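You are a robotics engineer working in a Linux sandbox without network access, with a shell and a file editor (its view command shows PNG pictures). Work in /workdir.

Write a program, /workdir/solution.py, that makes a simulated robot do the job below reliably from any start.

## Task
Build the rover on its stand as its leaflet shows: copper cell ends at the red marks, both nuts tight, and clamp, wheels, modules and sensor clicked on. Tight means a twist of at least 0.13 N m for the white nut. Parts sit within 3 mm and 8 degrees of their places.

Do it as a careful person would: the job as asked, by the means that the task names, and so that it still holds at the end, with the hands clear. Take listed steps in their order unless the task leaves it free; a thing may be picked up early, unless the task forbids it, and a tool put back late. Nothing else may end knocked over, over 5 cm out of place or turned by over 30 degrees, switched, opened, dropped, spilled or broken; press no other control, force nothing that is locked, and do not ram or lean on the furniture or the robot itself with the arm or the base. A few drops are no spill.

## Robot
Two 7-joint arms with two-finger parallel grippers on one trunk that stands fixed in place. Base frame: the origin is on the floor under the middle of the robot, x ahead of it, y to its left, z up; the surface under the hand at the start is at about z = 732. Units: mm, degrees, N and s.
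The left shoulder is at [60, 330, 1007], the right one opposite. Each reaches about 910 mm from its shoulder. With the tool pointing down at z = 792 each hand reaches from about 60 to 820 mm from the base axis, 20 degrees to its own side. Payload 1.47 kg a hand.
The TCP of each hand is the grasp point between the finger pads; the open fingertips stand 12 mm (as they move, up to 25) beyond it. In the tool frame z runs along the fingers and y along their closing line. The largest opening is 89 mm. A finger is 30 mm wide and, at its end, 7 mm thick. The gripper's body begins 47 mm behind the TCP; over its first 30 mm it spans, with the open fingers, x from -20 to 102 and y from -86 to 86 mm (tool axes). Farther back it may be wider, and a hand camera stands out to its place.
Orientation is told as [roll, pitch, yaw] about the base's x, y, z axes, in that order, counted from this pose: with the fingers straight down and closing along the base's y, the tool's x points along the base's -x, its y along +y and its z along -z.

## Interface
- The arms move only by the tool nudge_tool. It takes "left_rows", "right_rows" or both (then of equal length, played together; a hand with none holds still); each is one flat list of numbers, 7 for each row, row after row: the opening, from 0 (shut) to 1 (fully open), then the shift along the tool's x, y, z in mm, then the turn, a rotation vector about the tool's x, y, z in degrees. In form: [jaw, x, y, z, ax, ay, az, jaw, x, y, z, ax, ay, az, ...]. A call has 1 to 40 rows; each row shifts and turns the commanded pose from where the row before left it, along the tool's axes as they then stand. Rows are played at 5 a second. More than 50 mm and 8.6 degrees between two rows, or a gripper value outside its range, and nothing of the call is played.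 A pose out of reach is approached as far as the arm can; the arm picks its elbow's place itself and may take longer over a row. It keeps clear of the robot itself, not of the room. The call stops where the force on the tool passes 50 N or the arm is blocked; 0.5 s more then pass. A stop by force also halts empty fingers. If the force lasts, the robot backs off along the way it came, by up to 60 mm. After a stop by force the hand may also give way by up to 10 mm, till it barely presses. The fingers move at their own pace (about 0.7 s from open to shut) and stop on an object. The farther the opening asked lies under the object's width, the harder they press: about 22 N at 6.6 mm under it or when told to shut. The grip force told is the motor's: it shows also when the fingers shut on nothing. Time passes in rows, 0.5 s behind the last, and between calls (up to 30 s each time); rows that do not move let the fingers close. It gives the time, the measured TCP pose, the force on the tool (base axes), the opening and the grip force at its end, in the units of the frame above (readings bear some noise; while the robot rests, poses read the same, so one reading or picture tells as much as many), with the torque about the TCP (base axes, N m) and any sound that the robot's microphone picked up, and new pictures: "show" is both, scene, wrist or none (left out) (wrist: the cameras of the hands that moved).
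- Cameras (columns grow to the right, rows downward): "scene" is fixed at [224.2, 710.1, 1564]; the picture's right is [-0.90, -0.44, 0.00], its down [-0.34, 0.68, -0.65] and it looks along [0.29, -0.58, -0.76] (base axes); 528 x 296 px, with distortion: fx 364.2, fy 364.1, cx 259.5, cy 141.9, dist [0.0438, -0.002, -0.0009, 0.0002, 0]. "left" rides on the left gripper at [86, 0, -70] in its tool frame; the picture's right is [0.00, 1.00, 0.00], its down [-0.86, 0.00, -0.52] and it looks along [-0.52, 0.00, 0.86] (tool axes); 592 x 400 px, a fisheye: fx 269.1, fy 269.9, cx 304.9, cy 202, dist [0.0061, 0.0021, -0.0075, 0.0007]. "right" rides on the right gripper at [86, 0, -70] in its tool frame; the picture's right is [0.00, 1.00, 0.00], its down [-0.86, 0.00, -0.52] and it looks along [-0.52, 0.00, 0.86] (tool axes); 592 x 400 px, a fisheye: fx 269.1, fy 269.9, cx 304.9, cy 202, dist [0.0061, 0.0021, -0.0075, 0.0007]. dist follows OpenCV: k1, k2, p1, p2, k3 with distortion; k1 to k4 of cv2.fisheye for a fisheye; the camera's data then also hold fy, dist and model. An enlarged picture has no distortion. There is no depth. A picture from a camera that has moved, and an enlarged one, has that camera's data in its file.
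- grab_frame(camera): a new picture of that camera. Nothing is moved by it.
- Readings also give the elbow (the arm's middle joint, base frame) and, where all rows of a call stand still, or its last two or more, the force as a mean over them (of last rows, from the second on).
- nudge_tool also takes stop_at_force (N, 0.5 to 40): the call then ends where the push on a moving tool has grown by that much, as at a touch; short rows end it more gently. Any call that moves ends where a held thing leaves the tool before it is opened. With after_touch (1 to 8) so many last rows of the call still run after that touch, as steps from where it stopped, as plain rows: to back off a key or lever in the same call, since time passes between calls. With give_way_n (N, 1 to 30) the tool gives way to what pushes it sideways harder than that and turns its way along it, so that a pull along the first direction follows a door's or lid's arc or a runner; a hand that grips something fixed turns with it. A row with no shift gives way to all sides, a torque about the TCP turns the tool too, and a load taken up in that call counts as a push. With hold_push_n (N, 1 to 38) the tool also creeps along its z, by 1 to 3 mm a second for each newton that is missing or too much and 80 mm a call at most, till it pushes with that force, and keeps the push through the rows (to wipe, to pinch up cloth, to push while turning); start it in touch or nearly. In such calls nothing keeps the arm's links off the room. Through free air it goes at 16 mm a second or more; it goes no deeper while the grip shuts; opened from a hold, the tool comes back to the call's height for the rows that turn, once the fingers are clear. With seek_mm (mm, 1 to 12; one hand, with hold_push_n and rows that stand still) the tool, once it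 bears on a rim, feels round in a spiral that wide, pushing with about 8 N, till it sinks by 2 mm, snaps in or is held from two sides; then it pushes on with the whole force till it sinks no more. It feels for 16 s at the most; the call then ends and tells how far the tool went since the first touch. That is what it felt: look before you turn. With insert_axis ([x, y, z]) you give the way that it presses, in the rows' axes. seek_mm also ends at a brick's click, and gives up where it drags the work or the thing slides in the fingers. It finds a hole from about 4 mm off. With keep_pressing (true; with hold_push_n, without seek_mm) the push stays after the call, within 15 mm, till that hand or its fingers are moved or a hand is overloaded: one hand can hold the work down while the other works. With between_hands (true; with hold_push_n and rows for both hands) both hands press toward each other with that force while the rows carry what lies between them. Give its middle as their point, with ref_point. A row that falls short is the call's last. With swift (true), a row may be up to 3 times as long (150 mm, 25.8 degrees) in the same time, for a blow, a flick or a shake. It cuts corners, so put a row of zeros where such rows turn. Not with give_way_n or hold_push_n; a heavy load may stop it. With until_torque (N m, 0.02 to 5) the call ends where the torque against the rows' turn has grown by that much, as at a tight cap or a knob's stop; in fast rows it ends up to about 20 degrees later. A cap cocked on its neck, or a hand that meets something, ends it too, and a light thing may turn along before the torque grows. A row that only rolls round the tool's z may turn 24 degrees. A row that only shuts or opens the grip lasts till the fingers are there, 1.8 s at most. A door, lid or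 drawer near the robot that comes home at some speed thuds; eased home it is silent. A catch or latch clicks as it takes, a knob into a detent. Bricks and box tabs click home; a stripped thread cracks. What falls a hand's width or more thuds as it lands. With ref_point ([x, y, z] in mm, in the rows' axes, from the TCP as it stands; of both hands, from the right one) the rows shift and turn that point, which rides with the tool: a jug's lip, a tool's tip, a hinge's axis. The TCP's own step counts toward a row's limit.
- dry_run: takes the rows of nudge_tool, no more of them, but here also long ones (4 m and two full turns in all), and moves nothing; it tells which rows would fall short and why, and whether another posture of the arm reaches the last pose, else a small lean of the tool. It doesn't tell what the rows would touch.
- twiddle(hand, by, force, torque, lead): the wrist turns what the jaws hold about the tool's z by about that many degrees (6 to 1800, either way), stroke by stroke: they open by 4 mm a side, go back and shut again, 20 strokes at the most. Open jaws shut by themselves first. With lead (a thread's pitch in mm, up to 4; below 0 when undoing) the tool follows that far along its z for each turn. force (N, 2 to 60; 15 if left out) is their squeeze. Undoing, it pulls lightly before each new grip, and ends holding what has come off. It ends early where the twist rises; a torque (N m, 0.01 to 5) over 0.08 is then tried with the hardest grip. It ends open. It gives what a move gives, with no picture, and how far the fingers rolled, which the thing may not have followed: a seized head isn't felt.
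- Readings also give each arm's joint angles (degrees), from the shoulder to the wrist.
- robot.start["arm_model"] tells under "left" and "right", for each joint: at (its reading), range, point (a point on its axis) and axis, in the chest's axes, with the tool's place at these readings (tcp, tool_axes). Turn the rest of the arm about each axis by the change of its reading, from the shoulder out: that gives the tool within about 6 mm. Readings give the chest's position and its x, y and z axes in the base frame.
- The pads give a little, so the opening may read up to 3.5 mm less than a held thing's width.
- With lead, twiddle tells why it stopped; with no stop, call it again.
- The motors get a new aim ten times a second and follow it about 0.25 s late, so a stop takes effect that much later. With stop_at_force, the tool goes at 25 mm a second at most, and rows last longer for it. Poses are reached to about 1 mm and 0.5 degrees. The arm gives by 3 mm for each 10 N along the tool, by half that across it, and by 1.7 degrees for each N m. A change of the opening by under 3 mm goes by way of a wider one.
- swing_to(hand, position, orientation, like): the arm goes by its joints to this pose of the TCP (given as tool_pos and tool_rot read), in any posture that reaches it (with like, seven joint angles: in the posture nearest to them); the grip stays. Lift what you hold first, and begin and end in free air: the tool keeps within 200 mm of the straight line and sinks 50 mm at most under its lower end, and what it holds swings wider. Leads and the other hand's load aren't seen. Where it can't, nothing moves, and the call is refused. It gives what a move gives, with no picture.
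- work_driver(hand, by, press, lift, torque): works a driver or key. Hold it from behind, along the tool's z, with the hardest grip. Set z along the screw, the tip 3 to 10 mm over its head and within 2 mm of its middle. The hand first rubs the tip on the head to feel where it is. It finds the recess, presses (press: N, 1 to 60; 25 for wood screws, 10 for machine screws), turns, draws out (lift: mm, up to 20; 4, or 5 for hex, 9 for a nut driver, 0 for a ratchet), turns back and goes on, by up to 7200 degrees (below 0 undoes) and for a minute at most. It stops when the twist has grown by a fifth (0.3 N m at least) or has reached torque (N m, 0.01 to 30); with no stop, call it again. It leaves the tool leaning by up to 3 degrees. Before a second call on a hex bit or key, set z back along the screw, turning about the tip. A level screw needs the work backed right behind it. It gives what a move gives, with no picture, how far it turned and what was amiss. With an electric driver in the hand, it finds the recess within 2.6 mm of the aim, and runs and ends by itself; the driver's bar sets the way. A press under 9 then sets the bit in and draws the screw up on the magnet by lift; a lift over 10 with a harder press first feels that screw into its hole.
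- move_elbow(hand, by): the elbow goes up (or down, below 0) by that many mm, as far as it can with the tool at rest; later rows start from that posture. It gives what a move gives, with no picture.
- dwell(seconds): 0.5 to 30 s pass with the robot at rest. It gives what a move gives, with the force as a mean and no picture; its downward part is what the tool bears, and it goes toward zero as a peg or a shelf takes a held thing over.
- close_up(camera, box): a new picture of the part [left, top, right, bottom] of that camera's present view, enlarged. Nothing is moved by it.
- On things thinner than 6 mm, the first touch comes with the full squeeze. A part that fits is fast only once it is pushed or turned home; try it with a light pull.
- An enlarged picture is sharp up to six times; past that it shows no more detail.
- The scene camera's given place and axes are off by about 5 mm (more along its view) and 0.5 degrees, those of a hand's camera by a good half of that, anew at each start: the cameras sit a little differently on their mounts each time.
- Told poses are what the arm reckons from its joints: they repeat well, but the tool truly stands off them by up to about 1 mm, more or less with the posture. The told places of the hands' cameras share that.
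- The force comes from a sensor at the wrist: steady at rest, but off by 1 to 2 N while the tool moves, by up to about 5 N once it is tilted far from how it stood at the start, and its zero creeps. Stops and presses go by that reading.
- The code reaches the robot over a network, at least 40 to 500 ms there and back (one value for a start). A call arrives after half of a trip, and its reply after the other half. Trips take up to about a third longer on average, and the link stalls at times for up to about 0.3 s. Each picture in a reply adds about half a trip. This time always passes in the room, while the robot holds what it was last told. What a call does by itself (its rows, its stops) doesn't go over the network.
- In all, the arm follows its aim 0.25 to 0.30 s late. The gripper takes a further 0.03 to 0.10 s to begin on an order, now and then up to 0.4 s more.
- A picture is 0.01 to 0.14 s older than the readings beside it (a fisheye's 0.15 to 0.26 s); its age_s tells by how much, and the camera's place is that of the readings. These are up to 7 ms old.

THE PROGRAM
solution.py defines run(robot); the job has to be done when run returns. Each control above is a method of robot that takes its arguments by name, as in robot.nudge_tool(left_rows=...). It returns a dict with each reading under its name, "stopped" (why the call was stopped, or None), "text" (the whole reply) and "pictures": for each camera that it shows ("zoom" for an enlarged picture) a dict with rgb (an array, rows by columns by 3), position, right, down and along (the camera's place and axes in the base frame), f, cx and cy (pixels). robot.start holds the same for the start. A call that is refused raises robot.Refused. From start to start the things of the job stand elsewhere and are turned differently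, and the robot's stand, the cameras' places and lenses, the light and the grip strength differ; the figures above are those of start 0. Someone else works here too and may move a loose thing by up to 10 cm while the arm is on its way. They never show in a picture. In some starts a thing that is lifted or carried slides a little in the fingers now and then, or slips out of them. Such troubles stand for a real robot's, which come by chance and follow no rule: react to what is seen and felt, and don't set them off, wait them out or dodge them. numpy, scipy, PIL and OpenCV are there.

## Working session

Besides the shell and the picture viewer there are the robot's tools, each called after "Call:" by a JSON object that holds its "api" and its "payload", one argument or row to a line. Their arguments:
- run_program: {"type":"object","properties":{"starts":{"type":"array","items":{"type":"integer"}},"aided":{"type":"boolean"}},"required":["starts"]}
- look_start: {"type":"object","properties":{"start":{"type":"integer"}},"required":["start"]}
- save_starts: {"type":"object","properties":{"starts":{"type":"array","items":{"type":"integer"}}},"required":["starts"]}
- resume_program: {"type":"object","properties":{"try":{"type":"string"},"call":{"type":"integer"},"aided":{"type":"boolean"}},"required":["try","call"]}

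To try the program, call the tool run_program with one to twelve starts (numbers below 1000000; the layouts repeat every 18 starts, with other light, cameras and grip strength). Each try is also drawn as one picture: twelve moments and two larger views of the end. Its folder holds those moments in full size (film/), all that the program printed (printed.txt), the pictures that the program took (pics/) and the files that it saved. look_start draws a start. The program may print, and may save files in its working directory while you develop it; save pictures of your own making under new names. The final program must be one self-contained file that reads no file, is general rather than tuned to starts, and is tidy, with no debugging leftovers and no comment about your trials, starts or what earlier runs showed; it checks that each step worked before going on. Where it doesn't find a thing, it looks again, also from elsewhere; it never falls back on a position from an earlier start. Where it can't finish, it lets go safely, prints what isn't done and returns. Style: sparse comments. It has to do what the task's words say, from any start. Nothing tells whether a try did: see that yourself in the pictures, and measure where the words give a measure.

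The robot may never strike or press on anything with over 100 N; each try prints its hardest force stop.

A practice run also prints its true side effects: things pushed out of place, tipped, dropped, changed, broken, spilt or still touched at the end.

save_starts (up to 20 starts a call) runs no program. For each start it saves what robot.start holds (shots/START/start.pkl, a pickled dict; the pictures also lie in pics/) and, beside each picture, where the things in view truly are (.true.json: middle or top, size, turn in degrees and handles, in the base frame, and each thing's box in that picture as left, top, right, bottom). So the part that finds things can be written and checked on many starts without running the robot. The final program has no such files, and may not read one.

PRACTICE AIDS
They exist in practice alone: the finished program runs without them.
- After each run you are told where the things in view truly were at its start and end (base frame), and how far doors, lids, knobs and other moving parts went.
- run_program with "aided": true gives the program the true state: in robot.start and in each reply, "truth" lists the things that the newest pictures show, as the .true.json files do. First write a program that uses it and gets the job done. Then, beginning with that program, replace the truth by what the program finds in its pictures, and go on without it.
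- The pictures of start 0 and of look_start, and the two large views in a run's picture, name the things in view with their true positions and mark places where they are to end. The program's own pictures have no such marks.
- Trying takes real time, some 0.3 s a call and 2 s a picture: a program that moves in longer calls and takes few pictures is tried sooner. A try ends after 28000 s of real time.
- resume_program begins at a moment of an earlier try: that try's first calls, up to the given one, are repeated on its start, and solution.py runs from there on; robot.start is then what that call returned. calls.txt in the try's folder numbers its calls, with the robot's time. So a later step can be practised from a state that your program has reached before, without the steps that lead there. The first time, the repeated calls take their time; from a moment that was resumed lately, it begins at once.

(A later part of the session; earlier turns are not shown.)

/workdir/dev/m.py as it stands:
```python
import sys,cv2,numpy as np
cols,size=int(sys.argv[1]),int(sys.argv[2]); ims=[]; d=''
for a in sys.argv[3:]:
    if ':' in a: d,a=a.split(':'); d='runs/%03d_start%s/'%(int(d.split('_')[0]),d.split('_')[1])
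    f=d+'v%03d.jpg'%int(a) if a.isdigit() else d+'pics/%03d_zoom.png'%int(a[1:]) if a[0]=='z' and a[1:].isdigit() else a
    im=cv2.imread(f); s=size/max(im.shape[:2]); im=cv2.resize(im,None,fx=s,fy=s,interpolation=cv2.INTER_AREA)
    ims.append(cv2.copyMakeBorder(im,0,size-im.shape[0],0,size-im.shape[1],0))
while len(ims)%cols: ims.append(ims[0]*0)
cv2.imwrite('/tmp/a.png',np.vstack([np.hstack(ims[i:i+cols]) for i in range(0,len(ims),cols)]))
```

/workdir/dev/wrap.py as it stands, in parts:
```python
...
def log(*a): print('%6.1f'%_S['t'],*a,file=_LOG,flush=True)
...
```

```bash
cd /workdir; cat > dev/lg.sh <<'EOF'
#!/bin/bash
# lg.sh run start from to [width]
f=/workdir/runs/$(printf %03d $1)_start$2/log.txt
sed -n "/$3/,/$4/p" $f | grep -v "^chest\|joints allow\|^left_\|^right_\|^$" | sed -e 's/stopped in row [0-9]* *: */STOP /; s/  */ /g' | cut -c1-${5:-170}
EOF
chmod +x dev/lg.sh; grep -h "bearings" runs/014_start*/log.txt | cut -c1-130; dev/lg.sh 14 8 "===== left motor" "NOT HOME" | grep -v "inspect\|confirm\|picked\|stop_=3"
```

```text
  34.5 bearings right mount [ 0.33  1.44 -2.08 -0.17  0.32  0.15] chassis [501.93 -49.19 758.57] [  0.33   0.05 -89.77] [1.05 1.  
  78.8 bearings left mount [-0.41  0.78  7.32 -0.05 -0.01  0.01] chassis [501.14 -49.01 758.84] [  0.12  -0.08 -90.05] [1.06 1.   
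  39.4 bearings right mount [-1.61 -1.34  1.44 -0.21  0.04  0.09] chassis [599.89 -48.87 758.86] [  0.05   0.01 -90.33] [1.05 1.  
  91.3 bearings left mount [-2.18 -0.81  2.56  0.18  0.01  0.08] chassis [602.62 -48.95 759.1 ] [  0.05   0.08 -90.16] [1.08 1.   
  35.2 bearings right mount [-0.34  0.84  2.78 -0.06  0.2   0.13] chassis [501.54   0.56 757.82] [ -0.01   0.01 -90.15] [1.04 1.  
  80.1 bearings left mount [ 0.6   3.97  8.31 -0.33 -0.04 -0.04] chassis [501.28  -0.52 758.23] [ -0.12  -0.07 -90.08] [1.01 1.   
  42.4 bearings right mount [ 0.09  2.47  0.53  0.06 -0.02 -0.01] chassis [600.73 -50.27 757.94] [  0.06   0.09 -90.08] [1.01 1.  
 101.6 bearings left mount [ 0.57  4.92  6.1  -0.13 -0.08  0.06] chassis [600.71 -48.55 758.23] [ -0.04   0.13 -90.08] [1.04 1.   
 118.7 ===== left motor #57 cpu 11 rss 339
 127.1 PRINT left motor: the motor is not where it was
 136.1 FIND motor v002
 151.0 IDENTIFY True motor [658.29 172.07 748.96] up [-0. -0.01 1. ] v004
 161.1 PICK #69 motor left cost 5.4 w 64 open 77 lean -25 ('to', 50, array([560., 115., 742.]))
 170.0 #73 nudge stop_=5 [659. 181.5 759.1] F [-0.1 0.4 0.4] gap 76.8 | 
 181.9 held [-0.09 -0.19 -0.67 -0.12 0.33 -0.12] [0.7, 0.7] v007
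 197.0 PICK #83 motor left cost 0.0 w 18 open 31 lean -1 
 205.9 #87 nudge stop_=5 [562.8 126.8 765.7] F [-0.2 0.6 0.6] gap 30.8 | 
 213.9 held [ 0.22 0.1 -0.34 -0.06 0.58 -0.23] [0.68, 0.68] v010
 213.9 base [ 0.08 -0.46 0.07 -0. -0. 0.1 ] [0.71] v011
 216.3 lined [-0.26 0.08 -0.21 -0.12 -0.33 -0.05] 1 goal [633.23 -0.58 801.45]
 219.0 #93 nudge stop_=5 [634.1 0. 792.2] F [-0.3 0.5 0.9] gap 18.1 | 
 220.9 #94 nudge hold_=8 [634.7 -0.6 792. ] F [-1.2 1.7 7.3] gap 18.1 | 
 220.9 PUSHED [ 0.69 0.58 -0.38 -0.03 0.32 0.05]
 226.1 base [ 0.35 -1.14 -0.01 -0. -0. 0.65] [0.74] v012
 226.1 SEATED left motor [ 0.23 -0.07 0.1 2.57 -0.12 -0.64] [0.68] v013
 226.1 ===== right motor #98 cpu 26 rss 339
 231.1 PICK #100 motor left cost 5.0 w 64 open 77 lean 60 ('to', -15, array([553., 117., 742.]))
 241.2 #104 nudge stop_=5 [701.6 221.6 756.3] F [-0.1 0.3 0.8] gap 76.8 | 
 252.1 held [ 0.38 -0.1 -0.7 -0.02 0.03 -0.07] [0.78, 0.78] v016
 263.1 PICK #114 motor left cost 0.0 w 18 open 31 lean 0 
 271.9 #118 nudge stop_=5 [556. 129. 766.] F [-0.2 0.6 0.7] gap 30.4 | 
 280.5 held [-0.68 -0.13 0.33 -0.34 0.01 -0.11] [0.7, 0.7] v019
 280.5 base [ 0.51 -1.02 0.07 -0. -0. 0.59] [0.68] v020
 285.5 lined [-0.35 0.58 -0.3 0.07 0.07 -0.08] 3 goal [566.22 -1.56 801.27]
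 288.3 #126 nudge stop_=5 [567.1 -3.4 792.1] F [-0.1 0.6 2.4] gap 18.1 | 
 290.2 #127 nudge hold_=8 [567.3 -3.5 791.9] F [-2.1 2. 7.6] gap 18.1 | 
 290.2 PUSHED [ 0.69 0.67 -0.2 0.07 0.13 0.09]
 295.4 base [ 0.12 0.21 0.15 0. 0. -0.88] [0.67] v021
 295.4 SEATED right motor [-0.35 -0.29 -0.25 -0.17 0.74 0.07] [0.77] v022
 295.4 ===== clamp #131 cpu 29 rss 339
 299.3 PICK #133 clamp left cost 0.2 w 16 open 29 lean 0 
 312.1 #137 nudge stop_=5 [645. 91.1 759.2] F [-0.2 0.1 0.3] gap 28.9 | 
 319.7 held [ 0.24 -0.01 0.33 0.01 -0.23 0.12] [0.74, 0.74] v025
 319.7 base [ 0.4 0.15 0.06 0. 0. -0.84] [0.66] v026
 322.1 lined [ 0.12 0.21 0.1 0.06 0.14 -0.14] 1 goal [614.14 1.79 818.8 ]
 324.4 #143 nudge stop_=5 [613.6 1.1 814.8] F [-0.8 0.4 0.8] gap 16.0 | STOP asked
 326.9 #144 nudge hold_=9 seek_=3 [613.3 1.3 807.2] F [-0.1 0.6 1. ] gap 16.0 | the left tool went since the first touch: [-0.2, 0.3, -0.7] / heard: snap / STOP it sank a
 326.9 PUSHED [ 0.22 -0.4 0.1 -0.06 -0.06 0.14]
 330.4 base [ 0.29 -0.04 0.05 0. 0. -0.81] [0.73] v027
 330.4 SEATED clamp [ 0.08 -0.07 0.1 0.31 0.08 0.11] [0.91] v028
 330.4 ===== left wheel #147 cpu 30 rss 339
 337.6 PICK #149 wheel left cost 4.2 w 56 open 69 lean 60 ('to', -30, array([581., 199., 760.]))
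 348.1 #153 nudge stop_=5 [574.9 201.4 757.4] F [-0.2 0.7 0.5] gap 69.5 | 
 360.4 held [ 0.38 -0.06 -0.14 0.01 0.14 0.02] [0.74, 0.74] v031
 375.7 PICK #163 wheel left cost 0.0 w 56 open 69 lean 0 
 387.4 #167 nudge stop_=5 [580.9 197.3 775.4] F [0. 0.7 0.4] gap 68.4 | 
 395.8 held [ 0.24 0.04 0.15 0. -0.2 0.13] [0.74, 0.75] v034
 395.8 base [ 0.17 -0.08 0.02 0. 0. -0.26] [0.74] v035
 397.9 lined [-0.95 0.19 -0.21 -0.05 -0.09 0.03] 1 goal [676.48 21.81 783.86]
 401.4 #173 nudge stop_=5 [662.3 22. 784.3] F [0.4 0.6 0. ] gap 54.0 | 
 403.3 #174 nudge hold_=8 [659.3 22.6 784.9] F [ 7.7 -1.2 -2.3] gap 54.0 | heard: snap
 403.3 PUSHED [-1.09 -3.85 0.78 0.51 -0.06 0.37]
 408.6 base [ 0.39 -1. 0.07 -0. -0. 0.75] [0.72] v036
 408.6 SEATED left wheel [ 0.21 -0.26 -0.3 -0.02 -0. -1.1 ] [0.72] v037
 408.6 ===== right wheel #178 cpu 37 rss 339
 415.0 PICK #180 wheel left cost 4.4 w 56 open 69 lean -30 ('to', 60, array([565., 178., 760.]))
 428.0 #184 nudge stop_=5 [472.1 176.9 761.1] F [0.2 0.6 0.1] gap 68.8 | 
 435.6 held [-0.27 -0.14 -0.55 0.01 -0.16 -0. ] [0.82, 0.82] v040
 454.9 PICK #195 wheel left cost 0.0 w 56 open 69 lean 0 
 463.9 #199 nudge stop_=5 [557.8 164.3 775.4] F [-0.1 0.3 0.2] gap 68.8 | 
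 471.3 held [-0.07 0.09 -0.49 0. 0.14 -0.27] [0.64, 0.64] v043
 471.3 base [ 0.48 -1.13 0.02 -0. -0. 0.73] [0.72] v044
 473.3 lined [ 0.02 -0.18 -0.06 0.26 -0.13 0.21] 1 goal [523.94 21.16 784.8 ]
 476.0 #205 nudge stop_=5 [530.1 21.7 785.3] F [-0.5 0.4 -0.1] gap 54.0 | STOP asked
 493.5 #206 nudge hold_=9 seek_=3 [531.4 20.6 784.3] F [-6.7 -1. -0.3] gap 54.0 | the left tool went since the first touch: [0.7, -0.2, -0.3]
 495.5 #207 nudge hold_=8 [531.6 21.2 784.4] F [-8.3 0.1 0.6] gap 54.0 | 
 497.4 #208 nudge hold_=16 [531.8 21.1 783.5] F [-15.9 2. 2.9] gap 54.0 | 
 499.3 #209 nudge hold_=25 [532.4 19.9 781.9] F [-25.3 3.8 5.3] gap 54.0 | 
 499.3 NOT HOME [ 0.91 -4.31 -3.42 -1.66 1.93 -0.64]
```

```bash
cd /workdir; python3 dev/m.py 3 450 14_8:13 22 28 35 37 44; dev/lg.sh 14 8 "NOT HOME" "PRINT.*go on" | head -30
```

```text
 499.3 NOT HOME [ 0.91 -4.31 -3.42 -1.66 1.93 -0.64]
 501.3 REACH [-14.38 -3.68 -3.76 0.73 1.48 -0.48] [519.94 21.16 784.81] [ 21.5 30.8 12.5 107.2 -10. 41.4 41. ] (array([[ 33.94, 29.94, -0.03, 108.17, -0.08, 41.89, 34.87]
heard: pop
 501.3 PRINT right wheel: the left hand did not arrive (None)
 513.6 #216 nudge stop_=3 [541.5 123. 775.1] F [ 0.1 0.4 -0.1] gap 54.0 | 
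 519.5 inspect wheel [541.49 132.07 760.18] up [1. 0. 0.] moved [1.3 1.4] [0.74, 0.74] v045
 519.5 PICK #220 wheel left cost 0.0 w 56 open 69 lean 0 
 523.1 confirm [ 0.08 -0.03 -0.3 -0.04 0.02 0. ] [0.76, 0.69, 0.76] v046
 528.2 #224 nudge stop_=5 [541.7 124. 774.4] F [0.1 0.5 0.3] gap 68.8 | 
 532.0 picked gap 54.0 force 24.0
 536.4 held [-0.22 -0.04 -1.56 -0. 0.14 0.07] [0.67, 0.69] v047
 536.4 base [ 0.44 0.26 0.05 0. 0. -0.67] [0.62] v048
 539.9 lined [ 0.06 -0.08 -0.14 -0.05 -0.04 0.38] 2 goal [526.34 22.85 784.72]
 543.0 #231 nudge stop_=5 [535.2 22.7 784.4] F [-1.2 0.2 0.2] gap 54.0 | STOP asked
 546.5 #232 nudge hold_=9 seek_=3 [542.5 24.3 787. ] F [-1.5 0.9 0.6] gap 54.0 | the left tool went since the first touch: [6.4, 1.8, 2.6] / STOP it sank and bears again,
 548.4 #233 nudge hold_=8 [542.8 24.1 786.8] F [-8.2 3.2 3.4] gap 54.0 | 
 550.4 #234 nudge hold_=16 [543.2 23.9 786.6] F [-15.6 5.1 6.5] gap 54.0 | 
 552.3 #235 nudge hold_=25 [543.7 23.4 786.4] F [-24.4 7.7 10. ] gap 54.0 | 
 552.3 NOT HOME [-0.51 5.04 1.58 -3.52 1.01 -0.51]
 559.1 held [ 0.43 0.06 -0.22 0. -0.16 -0.37] [0.67, 0.67] v049
 559.1 base [ 0.19 0.28 0.07 0. 0. -0.35] [0.4] v050
 561.3 lined [ 0.08 -0.39 0.04 0.36 -0.08 0.26] 1 goal [526.4 22.7 784.96]
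 564.7 #241 nudge stop_=5 [540.1 22.8 785.9] F [-0.2 0.5 0.4] gap 54.0 | 
 566.6 #242 nudge hold_=8 [542. 22. 785.6] F [-8.5 3.2 4.4] gap 54.0 | 
 568.5 #243 nudge hold_=16 [542.4 21.7 785.4] F [-15.8 5.2 7.4] gap 54.0 | 
 570.5 #244 nudge hold_=25 [542.9 21.4 785. ] F [-24.8 6.6 11.1] gap 54.0 | 
 570.5 NOT HOME [ 0.99 4.03 0.2 -1.58 0.05 -0.47]
 577.3 held [ 0.17 0.06 0.01 -0. 0.01 -0.26] [0.65, 0.65] v051
 577.3 base [-0.05 0.14 0.05 0. 0. -0.36] [0.42] v052
 580.9 lined [ 0.22 -0.02 0.13 -0.34 0.21 0.22] 2 goal [526.43 22.87 784.93]
```

View /tmp/a.png

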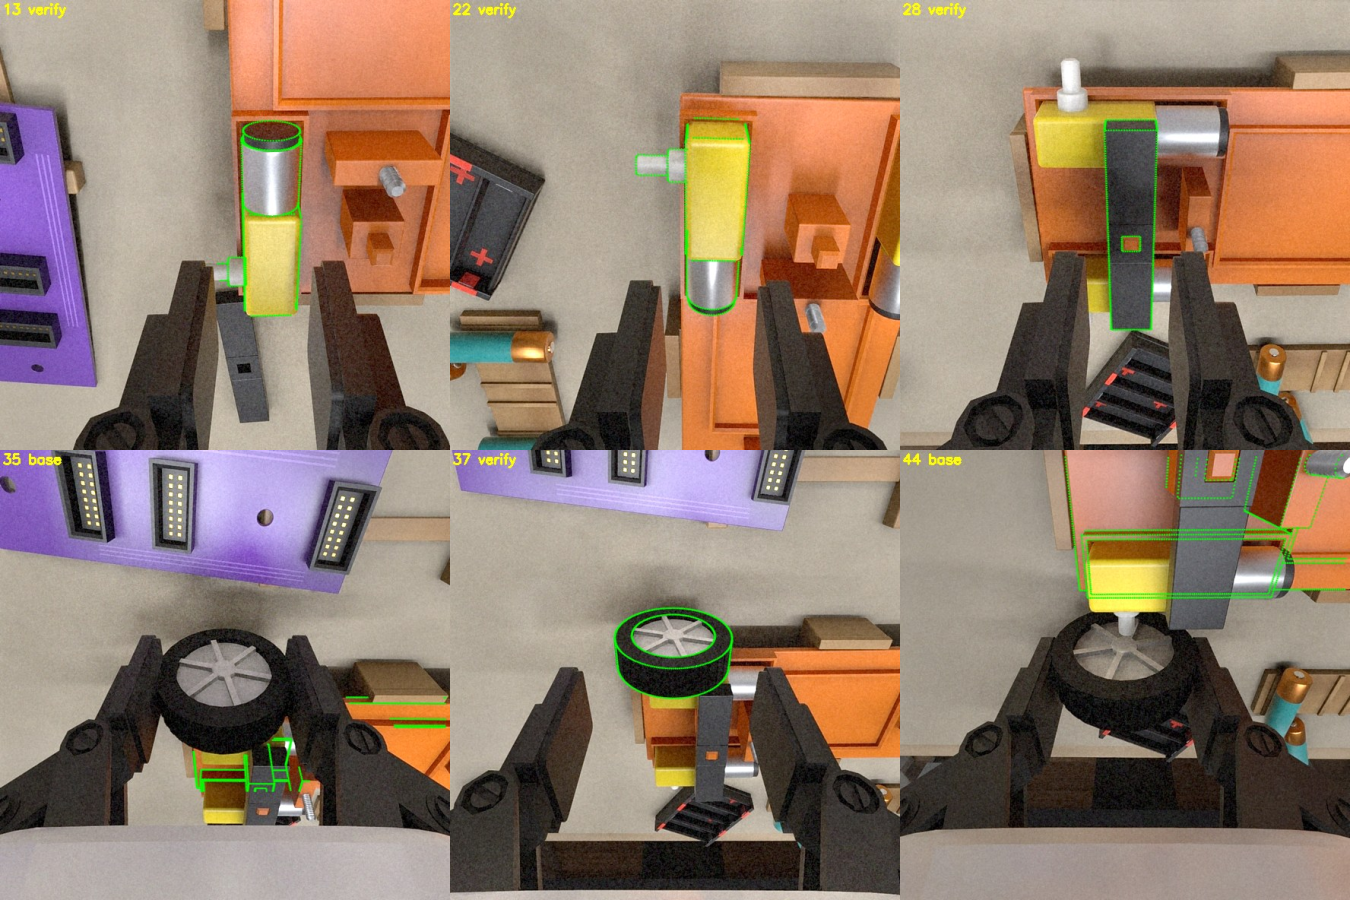

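```bash
cd /workdir && wc -l src/*.py && cat src/d_parts.py
```

```text
  223 src/a_geom.py
   99 src/b_view.py
   92 src/c_edge.py
   47 src/c_match.py
  192 src/d_parts.py
   60 src/e_arm.py
  174 src/f_hand.py
   82 src/g_room.py
  162 src/h_eyes.py
  281 src/i_bench.py
  183 src/j_plan.py
  178 src/k_work.py
  131 src/l_build.py
 1904 total


# ---------------------------------------------------------------- the kit

TABLE_HEIGHT, STAND = 732.0, 26.0
STUDS, THREAD = (-27.0, 76.0), 5.5
SOCKETS = (-29.2, 3.3, 67.6)
SLOTS = (-26.25, -8.75, 8.75, 26.25)


def chassis_shape():
    """The chassis on its stand. Origin in the middle of the plate's top, x to the front."""
    shape = Shape().box(both(89.7), both(44.7), (-4, 0), ORANGE)
    shape.box(both(96.4), both(30), (-STAND, -1.2), TABLE, edges=False).box((7, 45), both(51.5), (-STAND, -1.2), TABLE, edges=False)
    for side in (-1, 1):
        shape.pocket(-51, side * 33, (64.7, 18.7), 2.5, 0, 6, 1, ORANGE)
    shape.pocket(25, 0, (75, 59), 2.5, 0, 4, 1, ORANGE)
    shape.box((-57.9, -44.1), both(7.75), (0, 22), ORANGE).box((-54, -48), both(3), (22, 30.5), ORANGE)
    for x in STUDS:
        shape.box((x - 3.9, x + 3.9), both(14.8), (0, 24), ORANGE).rod(2, (x, 0, 29.2), 2.5, 10.4, STEEL)
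    return shape


def motor_shape():
    shape = Shape().box((-32, 8.2), both(11.05), (0, 18), YELLOW, fillet=1.8)
    shape.rod(0, (18.4, 0, 9), 9, 21.4, STEEL).rod(0, (30.55, 0, 9), 8.45, 2.9, DARK)
    return shape.rod(2, (-20, 0, 20.5), 5, 6, WHITE).rod(2, (-20, 0, 28.3), 3, 9.6, WHITE)


def wheel_shape():
    return Shape().rod(2, (0, 0, 8), 27.93, 16, DARK).rod(2, (0, 0, 8), 19.93, 16.02, WHITE)


def clamp_shape():
    return Shape().box(both(7.9), both(41.9), (0.15, 8.85), DARK).outline(both(3.2), both(3.2), 8.85)


def holder_shape():
    shape = Shape().box(both(35.4), both(26), (0, 2.7), DARK, edges=False)
    for side in (-1, 1):
        shape.box(both(36.85), (side * 25.9, side * 28.87), (0.1, 14.3), DARK)
    for x in np.arange(-2, 3) * 17.5:
        shape.box((x - 0.45, x + 0.45), both(25.9), (2.7 * (abs(x) < 30), 11), DARK)
    return shape


def cell_shape():
    return Shape().rod(1, (0, -8.1, 0), 7.08, 33.7, TEAL).rod(1, (0, 16.2, 0), 7.08, 14.9, COPPER).rod(1, (0, 24.3, 0), 2.5, 1.3, STEEL)


def deck_shape():
    shape = Shape().box(both(76.93), both(27.92), (0, 3), PURPLE)
    for x in STUDS:
        shape.ring(2, (x - 37, 0, 3), 2.95)
    for x in SOCKETS:
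        shape.pocket(x, 0, (9.15, 26.55), 2.5, 3, 10.5, 1.05, DARK)
    return shape


def nut_shape():
    return Shape().rod(2, (0, 0, 8.95), 10.5, 10.1, WHITE).rod(2, (0, 0, 2), 6.3, 4, WHITE).ring(2, (0, 0, 14), 2.75)


def plug():
    return Shape().box(both(4.4), both(13), (0, 6.3), DARK)


def module_shape(tint, top, height):
    return plug().box(both(9.4), both(17.9), (6.2, 9.4), tint).box(both(top[0]), both(top[1]), (9.4, height), DARK)


def sensor_shape():
    shape = plug().box((-5.3, -2.6), both(21.9), (6.2, 28), BLUE)
    return shape.rod(0, (1.85, -12.5, 17.85), 8, 8.9, STEEL).rod(0, (1.85, 12.5, 17.85), 8, 8.9, STEEL)


def stable_ups(corners):
    """The directions that can point up while a body with its weight at the origin lies still."""
    ups, a = [], np.radians(np.arange(0, 360, 15))
    for up in (Z, -Z, X, -X, Y, -Y, *-ConvexHull(corners).equations[:, :3]):
        height = -(corners @ up).min()
        foot = corners[corners @ up < 0.7 - height] @ onto(up, Z).T
        if (foot[:, :2] @ [np.cos(a), np.sin(a)]).max(0).min() > 0.11 * height and all(up @ other < 0.985 for other in ups):
            ups.append(up)
    return np.array(ups)


class Kind:
    """A sort of part. pinches are ways to hold it: closing axis, width, middle and half size of the faces that the pads meet.

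    rest: how high above the table it may lie; tips: the last angle of a quarter turn that it makes by its own weight."""

    def __init__(self, name, shape, count, pinches, spin=None, twins=1, rest=0.0, tips=0.0):
        self.name, self.shape, self.count, self.spin, self.rest, self.tips = name, shape, count, spin, rest, tips
        self.pinches = [(axis, width, np.array(middle, float), np.array(half, float)) for axis, width, middle, half in pinches]
        self.corners = shape.corners()
        self.middle = np.mean(shape.extent(), axis=0)
        self.radius = np.linalg.norm(self.corners - self.middle, axis=1).max()
        self.points = surface(shape.bounds(), 6.0)
        axis, twins = (Z, twins) if spin is None else (spin, 24)
        self.twins = [frame(axes=turn(axis * 360 * k / twins)) for k in range(twins)]
        self.ups, self.faces = stable_ups(self.corners - shape.centroid()), []
        for up in self.ups:
            if all((apply(twin, up) @ axes[2]) < 0.985 for twin in self.twins for axes in self.faces):
                self.faces.append(onto(up, Z))

    def resting(self, axes, spot):
        """The pose with these axes that has the part's middle over a spot and its lowest point on it."""
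        position = spot - axes @ self.middle
        position[2] = spot[2] - (self.corners @ axes[2]).min()
        return frame(position, axes)

    def level(self, axes):
        """The nearest axes with which the part lies still on a table."""
        ups = self.ups
        if self.spin is not None:
            along = ups @ self.spin[:, None]
            ups = unit(along * self.spin + np.sqrt(1 - np.minimum(along ** 2, 1)) * unit(axes[2] * (1 - self.spin)))
        return onto(axes @ ups[(ups @ axes[2]).argmax()], Z) @ axes

    def settled(self, pose, floor):
        return self.upright(self.resting(self.level(pose[:3, :3]), np.r_[apply(pose, self.middle)[:2], floor]))

    def upright(self, pose):
        """The same pose, spun about the part's own axis to a standard angle if it is round."""
        if self.spin is None or abs(pose[2, :3] @ self.spin) > 0.7:
            return pose
        mark, up = np.roll(self.spin, 1), pose[2, :3]
        return pose @ frame(axes=turn(self.spin * np.degrees(np.arctan2(up @ np.cross(self.spin, mark), up @ mark))))


CHASSIS = chassis_shape()
MODULE_PINCHES = [(Y, 36, (0, 0, 8), (9, 0, 1.5)), (X, 19, (0, 0, 8), (0, 15, 1.5))]
DECK = Kind("deck", deck_shape(), 1, [(X, 14.1, (3.3, 0, 8), (0, 15, 2.7)), (Y, 56, (3, 0, 1.5), (15, 0, 1.5))], rest=8)
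WHEEL = Kind("wheel", wheel_shape(), 2, [(X, 55.9, (0, 0, 8), (0, 2, 8))], spin=Z)
MOTOR = Kind("motor", motor_shape(), 2, [(X, 64, (0, 0, 9), (0, 7, 7)), (Y, 22, (-4, 0, 9), (10, 0, 8)), (Z, 18, (4, 0, 9), (8, 9, 0))], tips=15)
HOLDER = Kind("holder", holder_shape(), 1, [(Y, 58, (0, 0, 7), (15, 0, 7)), (X, 73, (0, 0, 6), (0, 15, 5))], twins=2)
CELL = Kind("cell", cell_shape(), 4, [(Y, 50, (0, 0, 0), (5, 0, 5)), (X, 14.2, (0, 0, 0), (0, 15, 2))], spin=Y, rest=3)
DRIVER = Kind("driver", module_shape(RED, (6.93, 7.95), 20.3), 1, MODULE_PINCHES, twins=2)
CONTROLLER = Kind("controller", module_shape(GREEN, (4.9, 14.9), 13.95), 1, MODULE_PINCHES, twins=2)
NUT = Kind("nut", nut_shape(), 2, [(Y, 21, (0, 0, 9), (2, 0, 5))], spin=Z)
SENSOR = Kind("sensor", sensor_shape(), 1, [(Y, 44, (-4, 0, 17), (1.5, 0, 10)), (X, 11.7, (0.5, 0, 18), (0, 15, 7))])
CLAMP = Kind("clamp", clamp_shape(), 1, [(X, 16, (0, 0, 4.5), (0, 42, 4.5)), (Y, 84, (0, 0, 4.5), (8, 0, 4.5))], twins=2)
KINDS = [DECK, WHEEL, MOTOR, HOLDER, CELL, DRIVER, CONTROLLER, NUT, SENSOR, CLAMP]


class Part:
    """pose is in the base frame while the part is loose; fitted is its pose on the chassis once it is in place."""

    def __init__(self, kind, pose):
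        self.kind, self.pose, self.fitted, self.view = kind, pose, None, None

    @property
    def middle(self):
        return apply(self.pose, self.kind.middle)


class Job:
    """A part's seat on the chassis or on an earlier part, and the grips that can bring it there.

    grips: fingertip place and camera heading in the base's frame, width, leans and a handicap.
    way: the direction in which the part goes on; depth: how far it travels from first touch to its seat;
    drop: how far above its seat it is let go."""

    def __init__(self, name, kind, seat, grips, depth, base=None, way=-Z, clicks=False, drop=0.0):
        self.name, self.kind, self.seat, self.depth, self.base = name, kind, seat, depth, base
        self.way, self.clicks, self.drop, self.part = way, clicks, drop, None
        self.grips = []
        for tip, yaw, width, leans, handicap in grips:
            for side, lean, roll in itertools.product((0, 180), leans, (0, -15, 15, -30, 30) if kind is WHEEL else (0,)):
                axes = hand_axes(yaw + side, lean)
                tool = frame(np.array(tip) + Z * 15 * np.sin(np.radians(abs(lean))) - axes[:, 2] * tip_depth(width), axes)
                self.grips.append((frame(axes=turn(Z * roll)) @ inverse(seat) @ tool, width, handicap + abs(lean) / 20 + abs(roll) / 30))


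def leaflet():
    jobs, level, leaning = [], (0,), (0, -12, 12)
    for side, name in ((1, "left"), (-1, "right")):
        seat = frame((-51, side * 24, 11), turn(X * -90 * side))
        jobs.append(Job(name + " motor", MOTOR, seat, [((-48, side * 33, 9), 0, 18, leaning, 0), ((-51, side * 33, 8.5), 90, 64, level, 1)], 6))
    jobs.append(Job("clamp", CLAMP, frame((-51, 0, 22)), [((-51, 12, 24), 90, 16, level, 0)], 9, clicks=True))
    for side, name in ((1, "left"), (-1, "right")):
        seat = frame((-71, side * 47.5, 11), turn(X * -90 * side))
        jobs.append(Job(name + " wheel", WHEEL, seat, [((-71, side * 62, 4), 90, 55.9, level, 0)], 10, way=-side * Y, clicks=True))
    holder = Job("holder", HOLDER, frame((25, 0, 0)), [((25, 0, 6.5), 0, 58, leaning, 0)], 4)
    cells = [Job(f"cell {k + 1}", CELL, frame((x, 0, 10.4)), [((x, 0, 11.9), 0, 50, level, 0)], 11.2, holder, drop=3.7) for k, x in enumerate(SLOTS)]
    deck = Job("deck", DECK, frame((37, 0, 24)), [((40.3, 0, 28.3), 90, 14.1, leaning, 0), ((40, 0, 22), 0, 56, leaning, 1)], 11)
    nuts = [Job(name + " nut", NUT, frame((x, 0, 27)), [((x, 0, 35.7), yaw, 21, level, 0) for yaw in (0, 90)], 8)
            for name, x in zip(("rear", "front"), STUDS)]
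    modules = [Job(kind.name, kind, frame((x, 0, 4.2)), [((x + dx, 0, z), 0, width, leaning, 0)], 6.5, deck, clicks=True)
               for kind, x, dx, z, width in zip((DRIVER, CONTROLLER, SENSOR), SOCKETS, (0, 0, -1), (7.7, 7.7, 14), (36, 36, 44))]
    return jobs + [holder, *cells, deck, *nuts, *modules]
```

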